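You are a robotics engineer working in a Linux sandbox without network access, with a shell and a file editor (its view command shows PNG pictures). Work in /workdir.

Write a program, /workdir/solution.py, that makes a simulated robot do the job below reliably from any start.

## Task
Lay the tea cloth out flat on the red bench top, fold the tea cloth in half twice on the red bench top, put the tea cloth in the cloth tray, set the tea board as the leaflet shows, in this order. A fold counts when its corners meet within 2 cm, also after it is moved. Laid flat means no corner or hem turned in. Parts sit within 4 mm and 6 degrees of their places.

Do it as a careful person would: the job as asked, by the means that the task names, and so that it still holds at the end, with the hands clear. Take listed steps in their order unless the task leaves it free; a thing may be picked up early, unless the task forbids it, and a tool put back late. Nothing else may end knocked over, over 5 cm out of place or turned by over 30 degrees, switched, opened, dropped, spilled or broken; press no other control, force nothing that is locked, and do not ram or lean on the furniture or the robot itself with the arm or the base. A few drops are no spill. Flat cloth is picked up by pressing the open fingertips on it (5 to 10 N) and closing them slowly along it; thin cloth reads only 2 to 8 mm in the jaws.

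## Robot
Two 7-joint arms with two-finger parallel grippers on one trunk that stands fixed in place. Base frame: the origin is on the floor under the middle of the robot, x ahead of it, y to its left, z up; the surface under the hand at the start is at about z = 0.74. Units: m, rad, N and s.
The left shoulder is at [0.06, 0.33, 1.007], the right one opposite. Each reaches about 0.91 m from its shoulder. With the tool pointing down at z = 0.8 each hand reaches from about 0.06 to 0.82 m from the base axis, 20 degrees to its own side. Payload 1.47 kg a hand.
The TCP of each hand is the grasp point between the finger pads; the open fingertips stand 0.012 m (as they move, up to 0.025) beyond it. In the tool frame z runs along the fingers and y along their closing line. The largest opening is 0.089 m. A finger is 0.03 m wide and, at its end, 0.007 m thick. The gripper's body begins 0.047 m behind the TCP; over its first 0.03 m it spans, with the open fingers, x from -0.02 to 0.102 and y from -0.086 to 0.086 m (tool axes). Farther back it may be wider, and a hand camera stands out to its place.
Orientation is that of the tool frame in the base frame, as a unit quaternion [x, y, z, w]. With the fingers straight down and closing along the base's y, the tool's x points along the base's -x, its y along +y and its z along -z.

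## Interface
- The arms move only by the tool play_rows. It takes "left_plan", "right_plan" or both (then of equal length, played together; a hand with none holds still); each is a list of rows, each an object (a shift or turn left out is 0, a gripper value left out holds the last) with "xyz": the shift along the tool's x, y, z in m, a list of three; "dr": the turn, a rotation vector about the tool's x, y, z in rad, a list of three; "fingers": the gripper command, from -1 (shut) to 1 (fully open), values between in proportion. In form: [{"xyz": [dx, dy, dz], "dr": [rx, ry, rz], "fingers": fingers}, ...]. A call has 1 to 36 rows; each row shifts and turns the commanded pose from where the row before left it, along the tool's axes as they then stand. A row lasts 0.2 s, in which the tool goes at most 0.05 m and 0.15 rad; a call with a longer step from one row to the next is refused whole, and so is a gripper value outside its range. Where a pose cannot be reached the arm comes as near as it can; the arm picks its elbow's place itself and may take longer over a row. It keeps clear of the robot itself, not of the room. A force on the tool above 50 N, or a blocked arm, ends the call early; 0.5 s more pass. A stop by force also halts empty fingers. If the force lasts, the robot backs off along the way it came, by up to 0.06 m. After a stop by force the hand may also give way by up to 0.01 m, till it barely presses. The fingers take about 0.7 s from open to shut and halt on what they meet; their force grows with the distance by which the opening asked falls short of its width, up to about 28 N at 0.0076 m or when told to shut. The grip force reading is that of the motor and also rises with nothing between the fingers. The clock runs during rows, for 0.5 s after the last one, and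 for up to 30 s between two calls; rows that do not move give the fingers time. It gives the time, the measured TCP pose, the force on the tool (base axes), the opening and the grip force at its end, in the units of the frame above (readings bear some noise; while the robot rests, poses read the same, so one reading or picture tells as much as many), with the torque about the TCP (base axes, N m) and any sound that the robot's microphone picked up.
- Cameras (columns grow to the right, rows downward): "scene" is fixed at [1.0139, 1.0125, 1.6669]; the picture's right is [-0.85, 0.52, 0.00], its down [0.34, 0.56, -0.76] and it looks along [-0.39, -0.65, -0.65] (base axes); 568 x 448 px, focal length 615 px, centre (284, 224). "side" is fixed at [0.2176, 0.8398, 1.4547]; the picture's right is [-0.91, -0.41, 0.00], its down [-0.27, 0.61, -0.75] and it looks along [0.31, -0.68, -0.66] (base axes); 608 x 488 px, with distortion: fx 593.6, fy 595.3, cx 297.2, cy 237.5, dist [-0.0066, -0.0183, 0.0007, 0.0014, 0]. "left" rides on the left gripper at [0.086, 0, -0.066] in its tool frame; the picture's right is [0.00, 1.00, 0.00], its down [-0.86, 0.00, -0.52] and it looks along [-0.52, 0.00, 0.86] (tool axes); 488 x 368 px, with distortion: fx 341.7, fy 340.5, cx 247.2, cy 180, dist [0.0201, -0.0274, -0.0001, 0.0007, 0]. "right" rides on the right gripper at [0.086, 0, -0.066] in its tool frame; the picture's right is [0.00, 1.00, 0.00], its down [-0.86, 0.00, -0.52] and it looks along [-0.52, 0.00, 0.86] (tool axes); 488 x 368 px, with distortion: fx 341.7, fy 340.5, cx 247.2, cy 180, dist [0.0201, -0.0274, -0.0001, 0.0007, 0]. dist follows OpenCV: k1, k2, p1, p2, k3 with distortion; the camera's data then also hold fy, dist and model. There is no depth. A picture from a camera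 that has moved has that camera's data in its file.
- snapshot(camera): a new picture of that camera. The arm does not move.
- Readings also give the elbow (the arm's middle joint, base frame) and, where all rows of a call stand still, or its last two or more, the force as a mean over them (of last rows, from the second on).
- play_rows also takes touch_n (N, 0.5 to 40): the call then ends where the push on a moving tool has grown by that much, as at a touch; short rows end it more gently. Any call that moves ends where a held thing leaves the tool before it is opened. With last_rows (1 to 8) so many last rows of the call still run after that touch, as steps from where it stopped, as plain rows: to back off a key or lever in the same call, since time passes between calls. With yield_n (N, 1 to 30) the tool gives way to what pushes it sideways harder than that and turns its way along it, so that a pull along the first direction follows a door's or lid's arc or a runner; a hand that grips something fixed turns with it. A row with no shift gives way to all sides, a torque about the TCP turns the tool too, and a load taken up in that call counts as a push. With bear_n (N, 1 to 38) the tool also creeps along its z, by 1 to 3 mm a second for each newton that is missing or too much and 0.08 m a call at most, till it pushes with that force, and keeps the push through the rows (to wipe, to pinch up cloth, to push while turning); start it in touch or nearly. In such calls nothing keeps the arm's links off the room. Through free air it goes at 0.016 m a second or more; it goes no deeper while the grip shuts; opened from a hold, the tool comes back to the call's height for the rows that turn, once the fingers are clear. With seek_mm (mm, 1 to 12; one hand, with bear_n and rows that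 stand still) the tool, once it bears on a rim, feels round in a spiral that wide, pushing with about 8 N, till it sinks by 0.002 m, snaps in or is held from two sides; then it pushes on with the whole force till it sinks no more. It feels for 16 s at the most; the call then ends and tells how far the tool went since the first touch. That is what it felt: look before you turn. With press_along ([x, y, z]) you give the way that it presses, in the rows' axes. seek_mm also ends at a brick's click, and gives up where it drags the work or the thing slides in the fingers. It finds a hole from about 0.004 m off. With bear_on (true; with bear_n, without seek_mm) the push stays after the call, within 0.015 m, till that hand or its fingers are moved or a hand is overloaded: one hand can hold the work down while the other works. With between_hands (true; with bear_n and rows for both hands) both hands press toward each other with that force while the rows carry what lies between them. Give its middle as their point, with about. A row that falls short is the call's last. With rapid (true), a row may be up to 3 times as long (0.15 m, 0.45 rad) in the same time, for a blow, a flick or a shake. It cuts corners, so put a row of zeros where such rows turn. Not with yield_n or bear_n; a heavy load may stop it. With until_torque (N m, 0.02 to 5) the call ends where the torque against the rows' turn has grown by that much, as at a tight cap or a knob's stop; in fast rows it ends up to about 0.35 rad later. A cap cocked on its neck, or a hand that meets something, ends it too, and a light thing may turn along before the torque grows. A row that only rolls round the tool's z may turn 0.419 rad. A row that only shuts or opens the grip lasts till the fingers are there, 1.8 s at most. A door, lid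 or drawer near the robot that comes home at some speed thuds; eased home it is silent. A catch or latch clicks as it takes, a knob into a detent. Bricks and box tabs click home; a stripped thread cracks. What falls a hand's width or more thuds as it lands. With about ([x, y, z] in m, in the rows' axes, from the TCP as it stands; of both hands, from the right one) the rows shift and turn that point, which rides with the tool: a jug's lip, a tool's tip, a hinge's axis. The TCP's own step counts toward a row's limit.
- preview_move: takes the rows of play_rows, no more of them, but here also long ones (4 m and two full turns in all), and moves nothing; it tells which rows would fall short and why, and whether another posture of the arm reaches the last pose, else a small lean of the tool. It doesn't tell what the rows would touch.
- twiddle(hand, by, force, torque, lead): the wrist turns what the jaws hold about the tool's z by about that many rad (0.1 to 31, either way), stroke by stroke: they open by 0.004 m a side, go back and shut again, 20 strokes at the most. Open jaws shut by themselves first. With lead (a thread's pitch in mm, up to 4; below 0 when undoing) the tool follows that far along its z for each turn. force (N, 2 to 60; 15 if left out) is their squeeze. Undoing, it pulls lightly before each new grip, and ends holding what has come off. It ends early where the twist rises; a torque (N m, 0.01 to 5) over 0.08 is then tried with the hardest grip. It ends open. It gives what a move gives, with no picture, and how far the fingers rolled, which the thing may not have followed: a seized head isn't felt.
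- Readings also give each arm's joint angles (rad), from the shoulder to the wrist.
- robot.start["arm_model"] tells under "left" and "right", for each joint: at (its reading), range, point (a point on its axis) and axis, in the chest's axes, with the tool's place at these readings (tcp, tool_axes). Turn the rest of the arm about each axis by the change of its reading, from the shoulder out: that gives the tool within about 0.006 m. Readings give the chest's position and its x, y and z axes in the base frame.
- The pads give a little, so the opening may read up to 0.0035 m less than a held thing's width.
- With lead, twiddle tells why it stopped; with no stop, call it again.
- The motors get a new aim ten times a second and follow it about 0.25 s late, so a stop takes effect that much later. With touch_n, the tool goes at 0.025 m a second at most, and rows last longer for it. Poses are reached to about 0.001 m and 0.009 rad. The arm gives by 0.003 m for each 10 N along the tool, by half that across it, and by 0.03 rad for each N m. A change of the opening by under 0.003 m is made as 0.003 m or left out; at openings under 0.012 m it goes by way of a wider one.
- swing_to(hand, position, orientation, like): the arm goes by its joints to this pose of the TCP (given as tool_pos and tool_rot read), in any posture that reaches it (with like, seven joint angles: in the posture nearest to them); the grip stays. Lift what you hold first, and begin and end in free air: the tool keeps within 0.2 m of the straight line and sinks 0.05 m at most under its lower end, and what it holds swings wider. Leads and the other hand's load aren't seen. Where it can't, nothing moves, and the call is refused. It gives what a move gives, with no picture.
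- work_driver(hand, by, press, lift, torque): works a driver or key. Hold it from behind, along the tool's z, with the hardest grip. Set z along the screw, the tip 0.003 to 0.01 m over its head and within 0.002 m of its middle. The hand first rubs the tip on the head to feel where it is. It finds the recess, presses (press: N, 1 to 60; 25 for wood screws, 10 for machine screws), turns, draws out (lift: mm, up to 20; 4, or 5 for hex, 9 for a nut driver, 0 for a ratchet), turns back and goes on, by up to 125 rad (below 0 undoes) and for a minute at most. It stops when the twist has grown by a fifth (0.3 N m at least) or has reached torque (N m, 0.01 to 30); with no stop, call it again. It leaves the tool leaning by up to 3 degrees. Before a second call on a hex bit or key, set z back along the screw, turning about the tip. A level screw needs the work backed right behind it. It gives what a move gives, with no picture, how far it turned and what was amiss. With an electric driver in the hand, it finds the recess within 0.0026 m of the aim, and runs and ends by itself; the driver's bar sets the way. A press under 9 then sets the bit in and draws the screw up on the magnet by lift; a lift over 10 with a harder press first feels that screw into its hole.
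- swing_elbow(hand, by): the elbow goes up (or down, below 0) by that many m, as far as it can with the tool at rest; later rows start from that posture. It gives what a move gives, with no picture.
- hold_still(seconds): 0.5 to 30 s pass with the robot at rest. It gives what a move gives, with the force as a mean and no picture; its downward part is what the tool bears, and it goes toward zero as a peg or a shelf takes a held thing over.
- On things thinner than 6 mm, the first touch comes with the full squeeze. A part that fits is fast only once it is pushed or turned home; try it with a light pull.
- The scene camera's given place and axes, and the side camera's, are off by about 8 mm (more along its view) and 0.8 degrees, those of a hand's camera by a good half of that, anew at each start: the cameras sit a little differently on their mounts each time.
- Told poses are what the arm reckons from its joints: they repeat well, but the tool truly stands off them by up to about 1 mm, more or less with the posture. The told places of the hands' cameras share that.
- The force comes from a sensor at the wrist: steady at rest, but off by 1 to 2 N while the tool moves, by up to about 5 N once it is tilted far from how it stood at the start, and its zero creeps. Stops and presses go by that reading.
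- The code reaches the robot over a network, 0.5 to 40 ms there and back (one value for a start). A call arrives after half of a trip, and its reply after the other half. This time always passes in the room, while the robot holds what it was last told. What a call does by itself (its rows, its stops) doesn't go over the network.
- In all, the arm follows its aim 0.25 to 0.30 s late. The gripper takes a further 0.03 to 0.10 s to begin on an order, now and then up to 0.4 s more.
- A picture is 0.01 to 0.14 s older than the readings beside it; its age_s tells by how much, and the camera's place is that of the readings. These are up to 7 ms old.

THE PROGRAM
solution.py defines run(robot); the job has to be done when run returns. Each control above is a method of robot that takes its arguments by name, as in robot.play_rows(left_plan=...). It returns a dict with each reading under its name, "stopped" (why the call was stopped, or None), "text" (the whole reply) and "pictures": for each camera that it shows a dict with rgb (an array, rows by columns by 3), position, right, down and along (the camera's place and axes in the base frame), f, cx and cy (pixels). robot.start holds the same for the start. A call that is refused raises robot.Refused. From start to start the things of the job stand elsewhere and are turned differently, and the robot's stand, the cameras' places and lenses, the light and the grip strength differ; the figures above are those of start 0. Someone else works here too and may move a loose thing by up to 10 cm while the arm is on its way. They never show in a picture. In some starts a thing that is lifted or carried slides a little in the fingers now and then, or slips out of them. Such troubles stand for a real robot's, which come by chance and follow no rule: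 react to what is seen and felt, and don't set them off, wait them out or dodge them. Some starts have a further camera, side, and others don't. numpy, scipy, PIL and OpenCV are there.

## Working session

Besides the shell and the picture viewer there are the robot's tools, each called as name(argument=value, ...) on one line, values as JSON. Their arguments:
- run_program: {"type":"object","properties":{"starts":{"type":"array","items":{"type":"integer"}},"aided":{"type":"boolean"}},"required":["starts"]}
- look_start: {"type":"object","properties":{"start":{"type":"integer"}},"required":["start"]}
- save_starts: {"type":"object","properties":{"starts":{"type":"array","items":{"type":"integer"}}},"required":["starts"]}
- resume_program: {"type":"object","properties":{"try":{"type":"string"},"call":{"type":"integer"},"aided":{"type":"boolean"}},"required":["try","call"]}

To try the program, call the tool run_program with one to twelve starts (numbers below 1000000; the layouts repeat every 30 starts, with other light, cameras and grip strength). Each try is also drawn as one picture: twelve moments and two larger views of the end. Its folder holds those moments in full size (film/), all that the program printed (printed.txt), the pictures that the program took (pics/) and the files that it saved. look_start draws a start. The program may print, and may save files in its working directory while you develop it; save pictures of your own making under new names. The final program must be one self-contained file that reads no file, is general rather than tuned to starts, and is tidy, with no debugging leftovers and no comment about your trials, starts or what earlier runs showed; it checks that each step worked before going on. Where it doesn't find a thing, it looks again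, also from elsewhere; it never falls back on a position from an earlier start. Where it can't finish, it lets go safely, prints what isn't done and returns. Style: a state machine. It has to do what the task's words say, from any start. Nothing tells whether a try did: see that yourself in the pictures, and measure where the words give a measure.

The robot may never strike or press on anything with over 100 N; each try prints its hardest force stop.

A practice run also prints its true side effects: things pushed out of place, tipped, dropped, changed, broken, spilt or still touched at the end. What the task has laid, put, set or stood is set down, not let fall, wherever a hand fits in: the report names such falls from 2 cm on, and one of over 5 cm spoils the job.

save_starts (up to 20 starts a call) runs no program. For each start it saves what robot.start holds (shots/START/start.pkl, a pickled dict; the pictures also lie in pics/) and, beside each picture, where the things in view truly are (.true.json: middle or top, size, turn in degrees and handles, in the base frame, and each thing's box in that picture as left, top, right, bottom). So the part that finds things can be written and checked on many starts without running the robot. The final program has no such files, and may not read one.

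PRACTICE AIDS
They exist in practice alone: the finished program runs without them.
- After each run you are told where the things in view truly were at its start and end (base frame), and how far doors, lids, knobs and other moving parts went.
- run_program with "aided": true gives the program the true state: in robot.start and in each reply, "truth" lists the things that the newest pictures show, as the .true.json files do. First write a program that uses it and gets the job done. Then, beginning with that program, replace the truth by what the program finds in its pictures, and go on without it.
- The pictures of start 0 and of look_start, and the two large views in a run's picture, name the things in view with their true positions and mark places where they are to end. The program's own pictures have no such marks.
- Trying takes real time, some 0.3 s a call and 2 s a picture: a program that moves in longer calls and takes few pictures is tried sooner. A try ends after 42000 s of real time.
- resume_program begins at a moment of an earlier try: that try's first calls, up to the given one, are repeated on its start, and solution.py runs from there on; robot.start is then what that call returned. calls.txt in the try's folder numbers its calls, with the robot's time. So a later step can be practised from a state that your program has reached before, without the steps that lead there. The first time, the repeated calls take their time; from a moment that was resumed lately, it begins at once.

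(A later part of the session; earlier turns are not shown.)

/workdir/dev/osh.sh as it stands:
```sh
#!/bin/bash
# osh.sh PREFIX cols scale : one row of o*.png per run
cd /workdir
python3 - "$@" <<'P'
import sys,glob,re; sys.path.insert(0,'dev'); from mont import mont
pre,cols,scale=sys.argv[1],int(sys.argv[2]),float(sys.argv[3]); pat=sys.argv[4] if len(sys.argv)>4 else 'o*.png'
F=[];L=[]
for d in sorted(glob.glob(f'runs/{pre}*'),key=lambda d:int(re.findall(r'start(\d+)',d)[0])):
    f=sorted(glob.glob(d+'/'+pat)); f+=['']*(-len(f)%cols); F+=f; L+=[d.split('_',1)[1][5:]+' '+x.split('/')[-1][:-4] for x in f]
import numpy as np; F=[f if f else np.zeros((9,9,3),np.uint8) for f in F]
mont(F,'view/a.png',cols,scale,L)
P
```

run_program(starts=[8,14,18,54,58,20], aided=true)

```text
start 8: the program ran to its end; ended at 148 s after 69 calls; force stops 0; side effects: tc cloth is still touched; picture: runs/015_start8/film.png
truly, at the start (base frame, m): tea cloth middle [0.501, 0.036, 0.759], its own corners [[0.471, 0.122, 0.746], [0.45, 0.027, 0.741], [0.454, -0.044, 0.741], [0.579, 0.053, 0.741]], 21% lying open; red bench top top [0.625, 0.03, 0.74], turned -90.0 degrees; tray top [0.669, 0.295, 0.745], turned -107.0 degrees; tea board middle [0.349, 0.399, 0.751], turned -97.0 degrees; brewing pot middle [0.374, -0.094, 0.771], turned 120.0 degrees; leaf caddy middle [0.332, -0.394, 0.772], turned 180.0 degrees; tasting cup middle [0.463, -0.182, 0.759], turned -103.0 degrees; tasting cup middle [0.66, -0.232, 0.759], turned 76.0 degrees; tasting cup middle [0.59, -0.337, 0.759], turned 146.0 degrees; tasting cup middle [0.279, -0.298, 0.759], turned 82.0 degrees; tea strainer middle [0.574, -0.449, 0.762], turned 20.0 degrees; pot lid middle [0.448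, -0.303, 0.755], turned -93.0 degrees; cloth tray middle [0.669, 0.295, 0.749], turned -107.0 degrees; leaflet middle [0.841, -0.09, 0.873], turned -84.0 degrees
truly, at the end (base frame, m): tea cloth middle [0.481, 0.012, 1.011], its own corners [[0.48, -0.034, 1.171], [0.496, -0.028, 0.936], [0.479, 0.015, 0.83], [0.483, -0.066, 0.967]], 9% lying open; red bench top top [0.625, 0.03, 0.74], turned -90.0 degrees; tray top [0.669, 0.295, 0.745], turned -107.0 degrees; tea board middle [0.349, 0.399, 0.751], turned -97.0 degrees; brewing pot middle [0.409, -0.376, 0.771], turned 132.0 degrees; leaf caddy middle [0.332, -0.394, 0.772], turned 180.0 degrees; tasting cup middle [0.365, -0.29, 0.759], turned -115.0 degrees; tasting cup middle [0.66, -0.29, 0.759], turned 71.0 degrees; tasting cup middle [0.59, -0.337, 0.759], turned 146.0 degrees; tasting cup middle [0.279, -0.298, 0.759], turned 82.0 degrees; tea strainer middle [0.574, -0.449, 0.762], turned 20.0 degrees; pot lid middle [0.448, -0.303, 0.755], turned -93.0 degrees; cloth tray middle [0.669, 0.295, 0.749], turned -107.0 degrees

start 14: the program ran to its end; ended at 183 s after 87 calls; force stops 0; side effects: none; picture: runs/015_start14/film.png
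truly, at the start (base frame, m): tea cloth middle [0.569, 0.057, 0.759], its own corners [[0.524, 0.139, 0.746], [0.523, 0.045, 0.741], [0.541, -0.043, 0.741], [0.64, 0.071, 0.742]], 22% lying open; red bench top top [0.675, 0.08, 0.74], turned -90.0 degrees; tray top [0.577, 0.357, 0.745], turned -85.0 degrees; tea board middle [0.371, 0.356, 0.751], turned -89.0 degrees; brewing pot middle [0.425, -0.395, 0.771], turned 86.0 degrees; leaf caddy middle [0.507, -0.144, 0.772], turned 62.0 degrees; tasting cup middle [0.363, -0.001, 0.759], turned 176.0 degrees; tasting cup middle [0.504, -0.27, 0.759], turned -63.0 degrees; tasting cup middle [0.403, -0.206, 0.759], turned -165.0 degrees; tasting cup middle [0.58, -0.346, 0.759], turned -46.0 degrees; tea strainer middle [0.677, -0.164, 0.762], turned 114.0 degrees; pot lid middle [0.378, -0.302, 0.755], turned 66.0 degrees; cloth tray middle [0.577, 0.357, 0.749], turned -85.0 degrees
truly, at the end (base frame, m): tea cloth middle [0.501, -0.018, 0.744], its own corners [[0.652, 0.119, 0.741], [0.597, -0.127, 0.742], [0.389, -0.119, 0.741], [0.419, 0.125, 0.741]], 85% lying open; red bench top top [0.675, 0.08, 0.74], turned -90.0 degrees; tray top [0.577, 0.357, 0.745], turned -85.0 degrees; tea board middle [0.371, 0.356, 0.751], turned -89.0 degrees; brewing pot middle [0.425, -0.395, 0.771], turned 86.0 degrees; leaf caddy middle [0.585, -0.265, 0.772], turned 89.0 degrees; tasting cup middle [0.333, -0.371, 0.759], turned 149.0 degrees; tasting cup middle [0.504, -0.27, 0.759], turned -63.0 degrees; tasting cup middle [0.495, -0.35, 0.759], turned -143.0 degrees; tasting cup middle [0.58, -0.346, 0.759], turned -46.0 degrees; tea strainer middle [0.675, -0.264, 0.762], turned 108.0 degrees; pot lid middle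 [0.378, -0.302, 0.755], turned 66.0 degrees; cloth tray middle [0.577, 0.357, 0.749], turned -85.0 degrees

start 18: the program ran to its end; ended at 158 s after 68 calls; force stops 0; side effects: tc cloth is still touched; picture: runs/015_start18/film.png
truly, at the start (base frame, m): tea cloth middle [0.653, -0.095, 0.758], its own corners [[0.606, -0.007, 0.745], [0.605, -0.104, 0.741], [0.617, -0.183, 0.741], [0.734, -0.077, 0.741]], 24% lying open; red bench top top [0.775, -0.12, 0.74], turned -90.0 degrees; tray top [0.72, 0.224, 0.745], turned -90.0 degrees; tea board middle [0.502, 0.312, 0.751], turned -92.0 degrees; brewing pot middle [0.762, -0.308, 0.771], turned -55.0 degrees; leaf caddy middle [0.434, -0.11, 0.772], turned -61.0 degrees; tasting cup middle [0.676, -0.392, 0.759], turned -34.0 degrees; tasting cup middle [0.453, -0.191, 0.759], turned -135.0 degrees; tasting cup middle [0.584, -0.52, 0.759], turned -33.0 degrees; tasting cup middle [0.528, -0.336, 0.759], turned 133.0 degrees; tea strainer middle [0.451, -0.302, 0.762], turned -5.0 degrees; pot lid middle [0.66, -0.287, 0.755], turned 129.0 degrees; cloth tray middle [0.72, 0.224, 0.749], turned -90.0 degrees
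truly, at the end (base frame, m): tea cloth middle [0.53, 0.01, 1.008], its own corners [[0.533, -0.046, 1.181], [0.568, 0.007, 0.931], [0.513, -0.015, 0.823], [0.537, -0.051, 0.958]], 8% lying open; red bench top top [0.775, -0.12, 0.74], turned -90.0 degrees; tray top [0.72, 0.224, 0.745], turned -90.0 degrees; tea board middle [0.502, 0.312, 0.751], turned -92.0 degrees; brewing pot middle [0.762, -0.308, 0.771], turned -55.0 degrees; leaf caddy middle [0.596, -0.379, 0.772], turned -96.0 degrees; tasting cup middle [0.676, -0.392, 0.759], turned -34.0 degrees; tasting cup middle [0.456, -0.384, 0.759], turned -148.0 degrees; tasting cup middle [0.584, -0.52, 0.759], turned -33.0 degrees; tasting cup middle [0.528, -0.336, 0.759], turned 133.0 degrees; tea strainer middle [0.451, -0.302, 0.762], turned -5.0 degrees; pot lid middle [0.66, -0.287, 0.755], turned 129.0 degrees

start 54: the program ran to its end; ended at 167 s after 78 calls; force stops 0; side effects: none; picture: runs/015_start54/film.png
truly, at the start (base frame, m): tea cloth middle [0.564, 0.074, 0.756], its own corners [[0.572, 0.166, 0.745], [0.509, 0.107, 0.742], [0.489, 0.039, 0.751], [0.618, 0.04, 0.741]], 25% lying open; red bench top top [0.675, 0.08, 0.74], turned -90.0 degrees; tray top [0.604, 0.427, 0.745], turned -98.0 degrees; tea board middle [0.38, 0.402, 0.751], turned -89.0 degrees; brewing pot middle [0.358, -0.353, 0.771], turned -105.0 degrees; leaf caddy middle [0.76, -0.22, 0.772], turned 23.0 degrees; tasting cup middle [0.332, 0.196, 0.759], turned 97.0 degrees; tasting cup middle [0.605, -0.215, 0.759], turned 14.0 degrees; tasting cup middle [0.357, 0.045, 0.759], turned -95.0 degrees; tasting cup middle [0.635, -0.443, 0.759], turned -17.0 degrees; tea strainer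 middle [0.478, -0.196, 0.762], turned -110.0 degrees; pot lid middle [0.369, -0.26, 0.755], turned 165.0 degrees; cloth tray middle [0.604, 0.427, 0.749], turned -98.0 degrees
truly, at the end (base frame, m): tea cloth middle [0.479, 0.047, 0.745], its own corners [[0.627, -0.031, 0.741], [0.581, 0.174, 0.741], [0.339, 0.18, 0.744], [0.336, -0.042, 0.742]], 77% lying open; red bench top top [0.675, 0.08, 0.74], turned -90.0 degrees; tray top [0.604, 0.427, 0.745], turned -98.0 degrees; tea board middle [0.38, 0.402, 0.751], turned -89.0 degrees; brewing pot middle [0.358, -0.353, 0.771], turned -105.0 degrees; leaf caddy middle [0.76, -0.22, 0.772], turned 23.0 degrees; tasting cup middle [0.329, 0.581, 0.759], turned 165.0 degrees; tasting cup middle [0.605, -0.215, 0.759], turned 14.0 degrees; tasting cup middle [0.449, -0.274, 0.759], turned -122.0 degrees; tasting cup middle [0.635, -0.443, 0.759], turned -17.0 degrees; tea strainer middle [0.478, -0.196, 0.762], turned -110.0 degrees; pot lid middle [0.369, -0.26, 0.755], turned 165.0 degrees; cloth tray middle [0.604, 0.427, 0.749], turned -98.0 degrees

start 58: the program ran to its end; ended at 259 s after 124 calls; force stops 0; side effects: none; picture: runs/015_start58/film.png
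truly, at the start (base frame, m): tea cloth middle [0.562, 0.1, 0.757], its own corners [[0.577, 0.195, 0.743], [0.512, 0.129, 0.741], [0.49, 0.04, 0.741], [0.669, 0.096, 0.741]], 25% lying open; red bench top top [0.675, 0.08, 0.74], turned -90.0 degrees; tray top [0.703, 0.423, 0.745], turned -68.0 degrees; tea board middle [0.369, 0.37, 0.751], turned -89.0 degrees; brewing pot middle [0.55, -0.251, 0.771], turned 57.0 degrees; leaf caddy middle [0.358, 0.108, 0.772], turned 148.0 degrees; tasting cup middle [0.349, -0.052, 0.759], turned 163.0 degrees; tasting cup middle [0.37, -0.362, 0.759], turned 101.0 degrees; tasting cup middle [0.463, -0.113, 0.759], turned -127.0 degrees; tasting cup middle [0.65, -0.141, 0.759], turned -133.0 degrees; tea strainer middle [0.453, -0.296, 0.762], turned -172.0 degrees; pot lid middle [0.394, -0.203, 0.755], turned -98.0 degrees
truly, at the end (base frame, m): tea cloth middle [0.501, -0.023, 0.746], its own corners [[0.578, -0.163, 0.749], [0.653, 0.105, 0.745], [0.417, 0.121, 0.741], [0.437, -0.137, 0.741]], 75% lying open; red bench top top [0.675, 0.08, 0.74], turned -90.0 degrees; tray top [0.703, 0.423, 0.745], turned -68.0 degrees; tea board middle [0.369, 0.37, 0.751], turned -89.0 degrees; brewing pot middle [0.55, -0.251, 0.771], turned 57.0 degrees; leaf caddy middle [0.497, 0.28, 0.772], turned 179.0 degrees; tasting cup middle [0.45, -0.381, 0.759], turned 154.0 degrees; tasting cup middle [0.37, -0.362, 0.759], turned 101.0 degrees; tasting cup middle [0.529, -0.329, 0.759], turned 134.0 degrees; tasting cup middle [0.651, -0.265, 0.759], turned -143.0 degrees; tea strainer middle [0.453, -0.296, 0.762], turned -172.0 degrees; pot lid middle [0.375, -0.265, 0.755], turned -94.0 degrees; cloth tray middle [0.703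, 0.423, 0.749], turned -68.0 degrees

start 20: the program ran to its end; ended at 192 s after 84 calls; force stops 0; side effects: tc cloth is still touched; picture: runs/015_start20/film.png
truly, at the start (base frame, m): tea cloth middle [0.641, 0.176, 0.757], its own corners [[0.642, 0.268, 0.746], [0.588, 0.207, 0.741], [0.57, 0.106, 0.741], [0.739, 0.162, 0.766]], 24% lying open; red bench top top [0.725, 0.23, 0.74], turned -90.0 degrees; tray top [0.697, 0.589, 0.745], turned -70.0 degrees; tea board middle [0.444, 0.588, 0.751], turned -83.0 degrees; brewing pot middle [0.42, 0.313, 0.771], turned 59.0 degrees; leaf caddy middle [0.471, 0.052, 0.772], turned -155.0 degrees; tasting cup middle [0.694, -0.193, 0.759], turned -142.0 degrees; tasting cup middle [0.533, -0.132, 0.759], turned 151.0 degrees; tasting cup middle [0.658, -0.095, 0.759], turned -123.0 degrees; tasting cup middle [0.407, -0.154, 0.759], turned 165.0 degrees; tea strainer middle [0.537, -0.232, 0.762], turned -131.0 degrees; pot lid middle [0.444, -0.252, 0.755], turned 149.0 degrees
truly, at the end (base frame, m): tea cloth middle [0.615, 0.011, 0.922], its own corners [[0.625, 0.141, 0.78], [0.606, -0.015, 0.802], [0.616, -0.081, 1.011], [0.611, 0.123, 1.008]], 9% lying open; red bench top top [0.725, 0.23, 0.74], turned -90.0 degrees; tray top [0.697, 0.589, 0.745], turned -70.0 degrees; tea board middle [0.444, 0.588, 0.751], turned -83.0 degrees; brewing pot middle [0.42, 0.313, 0.771], turned 59.0 degrees; leaf caddy middle [0.499, 0.303, 0.772], turned -124.0 degrees; tasting cup middle [0.696, -0.244, 0.759], turned -146.0 degrees; tasting cup middle [0.615, -0.25, 0.759], turned 137.0 degrees; tasting cup middle [0.659, -0.32, 0.759], turned 145.0 degrees; tasting cup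 middle [0.385, -0.309, 0.759], turned 143.0 degrees; tea strainer middle [0.537, -0.232, 0.762], turned -131.0 degrees; pot lid middle [0.444, -0.252, 0.755], turned 149.0 degrees; leaflet middle [0.824, 0.185, 0.873], turned -79.0 degrees
```

```bash
cd /workdir; for d in runs/015_*; do echo == $d; grep -v -E "^(leaflet|move|   w|   cloth|ridge|air|held|L |zone)" $d/log.txt | cut -c1-130; done; dev/osh.sh 015 6 0.75
```

```text
== runs/015_start14
kite [.51 .04] .028 .024 104.62917599045333
  gap .14014901002561742 reach .552186497165051 twist .6918035866266177 1.8091176843950993
pinch t 103.2 | l [ .505 -.044  .743] F[-.4  2.2  8.1] w0.0028 
stretch .382 t 112.4 | l [.584 .19  1.039] F[-.3 -1.   .2] w0.0028 | r [ .576 -.192  1.041] F[ .3  .9 -.2] w0.0016 stopped in row 
D [.491 .007] .23 .28800000000000003 92.92657697655613
  gap .11151392527906634 reach .5223935786052987 twist -.08667161597549011 .631071372683139
pinch t 131.2 | l [ .438 -.033  .742] F[.9 2.9 9.2] w0.0032 
stretch .247 t 138.1 | l [.329 .074 1.08 ] F[-.1 -.9  .3] w0.0032 | r [ .33  -.173  1.081] F[ .4  .7 -.2] w0.0016 stopped in row 8
C [.365 .08 ] .156 .202 97.23086028923443
  gap .026261507546234242 reach .4941771821058775 twist -.8609489692287493 .47997584488754796
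pinch t 157.8 | r [.383 .017 .742] F[-1.   1.7  9.8] w0.0037 
stretch .238 t 165.2 | l [.617 .119 1.025] F[-.1 -.8  .2] w0.0028 | r [ .62  -.119  1.026] F[ .4  .4 -.4] w0.0037 stopped in row 5
unpinch t 172.8 | l [.377 .116 .743] F[.9 .9 4.8] w0.06 | r [ .378 -.116  .742] F[ 2.2 -.4  4. ] w0.0605 
flat [.279 .276 .285 .263] .076005 miss [(0.035) (0.0538) (0.0068) (0.0257)]
== runs/015_start18
kite [.59  .051] .074 .06 89.3058339352494
  gap .19181757534964877 reach .555194881666092 twist 1.5189166283714721 2.086049227837787
pinch t 89.0 | l [.519 .078 .741] F[ 2.4 -1.4  9.8] w0.0085 
stretch .377 t 96.8 | l [.617 .153 1.041] F[ .  -1.3 -.1] w0.0037 | r [ .622 -.224  1.04 ] F[ .4  1.6 -.2] w0.0015 stopped in row 
D [ .533 -.049] .20400000000000001 .048 100.87595158932051
kite [ .595 -.03 ] .116 .092 88.6840080286047
  gap .11804417786647459 reach .5741274082440311 twist 1.761269692917824 2.40209928522202
pinch t 132.9 | l [.492 .001 .743] F[ 1.4 -1.7 10.5] w0.0085 
stretch .285 t 141.0 | l [.62  .107 1.039] F[-.2 -.2  .2] w0.0044 | r [ .62  -.179  1.041] F[-.2  .9 -.5] w0.0015 stopped in row 9
D [.448 .138] .03 .062 108.83966328542091
== runs/015_start20
kite [.613 .083] .124 .082 88.04257889974063
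  gap .1647662050321677 reach .6147412115756531 twist .2891207101292128 1.5103745155024004
pinch t 120.0 | l [ .577 -.032  .742] F[-.4  2.7 10. ] w0.0029 
stretch .358 t 128.0 | l [.623 .199 1.041] F[-.2 -1.3 -.2] w0.0029 | r [ .617 -.158  1.04 ] F[.  .9 .3] w0.0016 stopped in row 11 
D [ .502 -.   ] .17200000000000001 .078 90.73391412996395
  gap .07023026699177565 reach .5282254936823432 twist -.3180241216152204 .3325455244661386
pinch t 146.3 | l [ .445 -.029  .742] F[1.7 2.  9. ] w0.0026 
stretch .224 t 153.6 | l [.338 .082 1.08 ] F[ .  -.2 -.3] w0.0026 | r [ .34  -.143  1.08 ] F[ .  -.1  .1] w0.0016 stopped in row 1
C [.379 .098] .084 .202 85.67775317378046
  gap .0212484393274803 reach .5221443864603715 twist 2.478793941558175 -2.3937637411341064
pinch t 177.4 | r [.411 .039 .742] F[-1.   2.1  9.5] w0.0038 
SHORT left [ .618  .142  1.049  4.708  .003 -.2  ] [ .614  .126  1.05  -1.596  .004 -.22 ] [.272 .339 .0 1.398 .216 1.346 1.775]

    r = unfold(a h zone x0 G allowed)
  File "solution.py" line 591 in unfold
    lay_pair(a turn yaws 1 zone[0] - .15 + .065 zone[1] .012 .235 most=0.3)
    ~~~~~~~~^^^^^^^^^^^^^^^^^^^^^^^^^^^^^^^^^^^^^^^^^^^^^^^^^^^^^^^^^^^^^^^^^^^^^^^^^^^
  File "solution.py" line 549 in lay_pair
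    a.move(ways step=0.035)
    ~~~~~~^^^^^^^^^^^^^^^^^^
  File "solution.py" line 178 in move
    raise Trouble("the %s hand fell short" % hand)
<run_path>.Trouble: the left hand fell short

== runs/015_start54
kite [.522 .14 ] .094 .07 80.44897592613569
  gap .15103507941369596 reach .45929650619537316 twist -1.0900712967347115 -.4372562506774127
pinch t 87.0 | l [.438 .12  .744] F[ 3.1  .7 10.5] w0.0073 
stretch .324 t 94.6 | l [.579 .216 1.041] F[ .1 -.1 -.5] w0.0048 | r [ .581 -.108  1.041] F[.5 .9 . ] w0.0015 stopped in row 9 (le
D [.484 .096] .256 .176 91.2104471238803
  gap .11071233938619504 reach .4643296475327699 twist -.18903170308218176 .49357173994736847
pinch t 112.1 | l [.434 .055 .743] F[ 1.2  2.8 10.7] w0.0029 
stretch .216 t 118.6 | l [.329 .113 1.08 ] F[ .3 -.7 -.4] w0.0029 | r [ .33  -.103  1.081] F[.  .8 . ] w0.0015 stopped in row 5 (l
C [.383 .163] .10200000000000001 .07 82.5565440954818
  gap -.003091482308280838 reach .5628159703824831 twist -1.0680866011602204 .43889217991665586
pinch t 139.8 | r [.39  .096 .743] F[.5 1.9 8.3] w0.0048 
stretch .232 t 148.7 | l [.618 .169 1.025] F[ .  -.9 -.2] w0.0029 | r [ .621 -.063  1.025] F[ .2  .9 -.1] w0.0044 stopped in row 5
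unpinch t 156.2 | l [.377 .168 .742] F[.2 .5 4.2] w0.0601 | r [ .377 -.059  .742] F[-.1 -1.5  6.9] w0.0601 
flat [.253 .295 .225 .265] .06782625 miss [(0.0355) (0.0326) (0.042) (0.018)]
== runs/015_start58
kite [.56  .027] .164 .112 87.34028477536923
  gap .12745300297595707 reach .5275795101082944 twist -.8279813965681715 .024066927542415684
pinch t 172.2 | l [ .44  -.003  .743] F[2.1 .4 9.2] w0.0035 
stretch .298 t 182.0 | l [.58  .148 1.04 ] F[-.9 -.5 -.3] w0.0032 | r [ .58 -.15  1.04] F[ .1  1.2 -.6] w0.0018 stopped in row 12 
D [ .528 -.011] .244 .228 88.54657782032871
  gap .0965541093138052 reach .5529792100327089 twist -.37897519614416986 .5968468393393671
pinch t 201.5 | l [ .467 -.036  .742] F[1.3 1.7 9.8] w0.0032 
stretch .239 t 208.8 | l [.33  .07  1.081] F[-.8 -.1 -.2] w0.0028 | r [ .329 -.169  1.08 ] F[-.3  .3 -.2] w0.0018 stopped in row 8
C [.389 .068] .09 .162 121.00076531862665
  gap .0287184093306653 reach .4923852456715276 twist -1.2597847833486036 .08017471255024589
pinch t 229.9 | r [.381 .012 .743] F[4.9 3.4 7.4] w0.0066 
stretch .242 t 238.6 | l [.619 .121 1.025] F[-1.  -.9 -.2] w0.0028 | r [ .621 -.121  1.025] F[ .1  1.3 -.2] w0.0018 stopped in row
unpinch t 246.3 | l [.376 .118 .743] F[.6 .3 3.7] w0.0598 | r [ .376 -.118  .742] F[1.2 .  3.8] w0.0609 
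flat [.256 .242 .258 .27 ] .06554025000000001 miss [(0.058) (0.0422) (0.0125) (0.0255)]
== runs/015_start8
kite [ .515 -.048] .06 .056 92.58430275794166
  gap .10335485057598165 reach .5956332669645871 twist .38578596827900924 1.690303560944315
pinch t 85.2 | l [ .479 -.121  .742] F[1.  2.5 9. ] w0.0058 
stretch .303 t 93.6 | l [.583 .127 1.039] F[ .1 -.1 -.2] w0.0032 | r [ .577 -.176  1.041] F[-.2 -.4  .3] w0.0014 stopped in row 13
D [.395 .021] .22 .03 126.96902261575357
kite [.506 .001] .05 .042 108.30400379220626
  gap .14210168009321736 reach .5120734772242749 twist 1.6432045201189176 2.3042731106048127
pinch t 123.8 | l [.435 .032 .744] F[ 2.1 -2.  11.7] w0.0072 
stretch .316 t 132.7 | l [.577 .133 1.041] F[ .  -1.1  . ] w0.0036 | r [ .582 -.183  1.04 ] F[ .1  .7 -.1] w0.0014 stopped in row 
D [.396 .025] .056 .04 114.46646698542466
```

View /workdir/view/a.png

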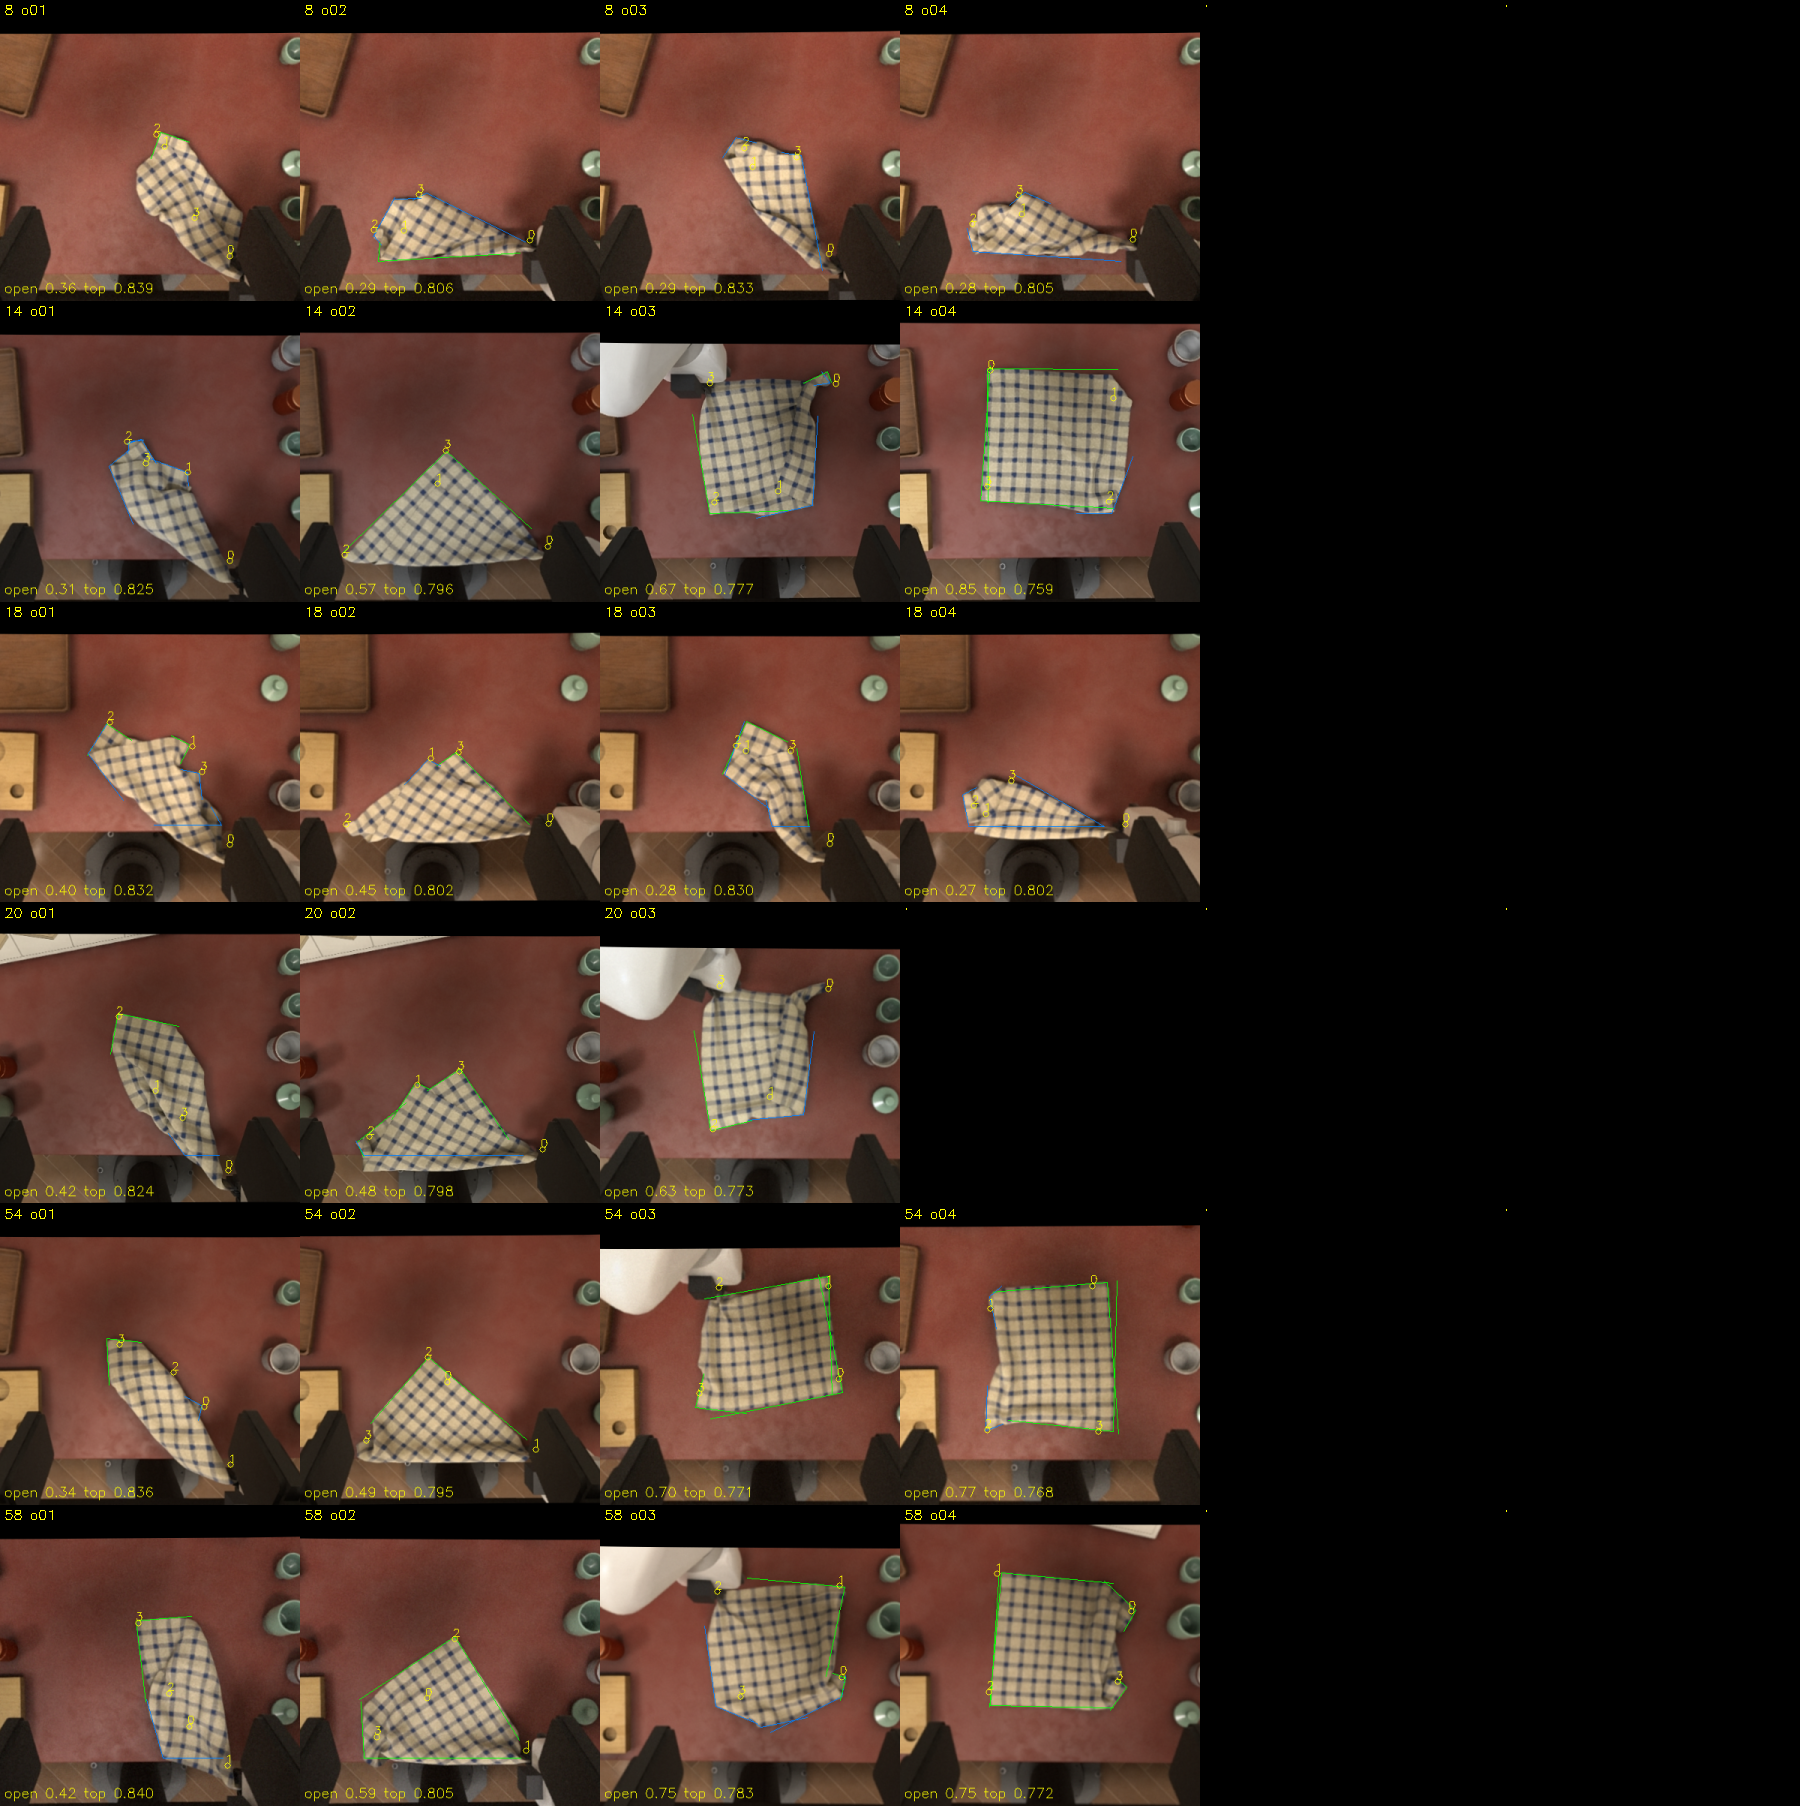

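```bash
cd /workdir; ls dev; wc -l dev/*.py
```

```text
base0.py
e1.py
e10.py
e2.py
e3.py
e4.py
e5.py
e6.py
e7.py
e8.py
e9.py
head.py
lay.py
m_arm.py
m_geo.py
m_view.py
mk.sh
mont.py
osh.sh
show.sh
t1.py
t2.py
vis0.py
x_cloth.py
x_truth.py
  130 dev/base0.py
   20 dev/e1.py
   17 dev/e10.py
   24 dev/e2.py
   21 dev/e3.py
   35 dev/e4.py
   32 dev/e5.py
   37 dev/e6.py
   46 dev/e7.py
   41 dev/e8.py
   45 dev/e9.py
    8 dev/head.py
   29 dev/lay.py
   93 dev/m_arm.py
  109 dev/m_geo.py
   72 dev/m_view.py
   18 dev/mont.py
   22 dev/t1.py
   15 dev/t2.py
   38 dev/vis0.py
  265 dev/x_cloth.py
   78 dev/x_truth.py
 1195 total
```

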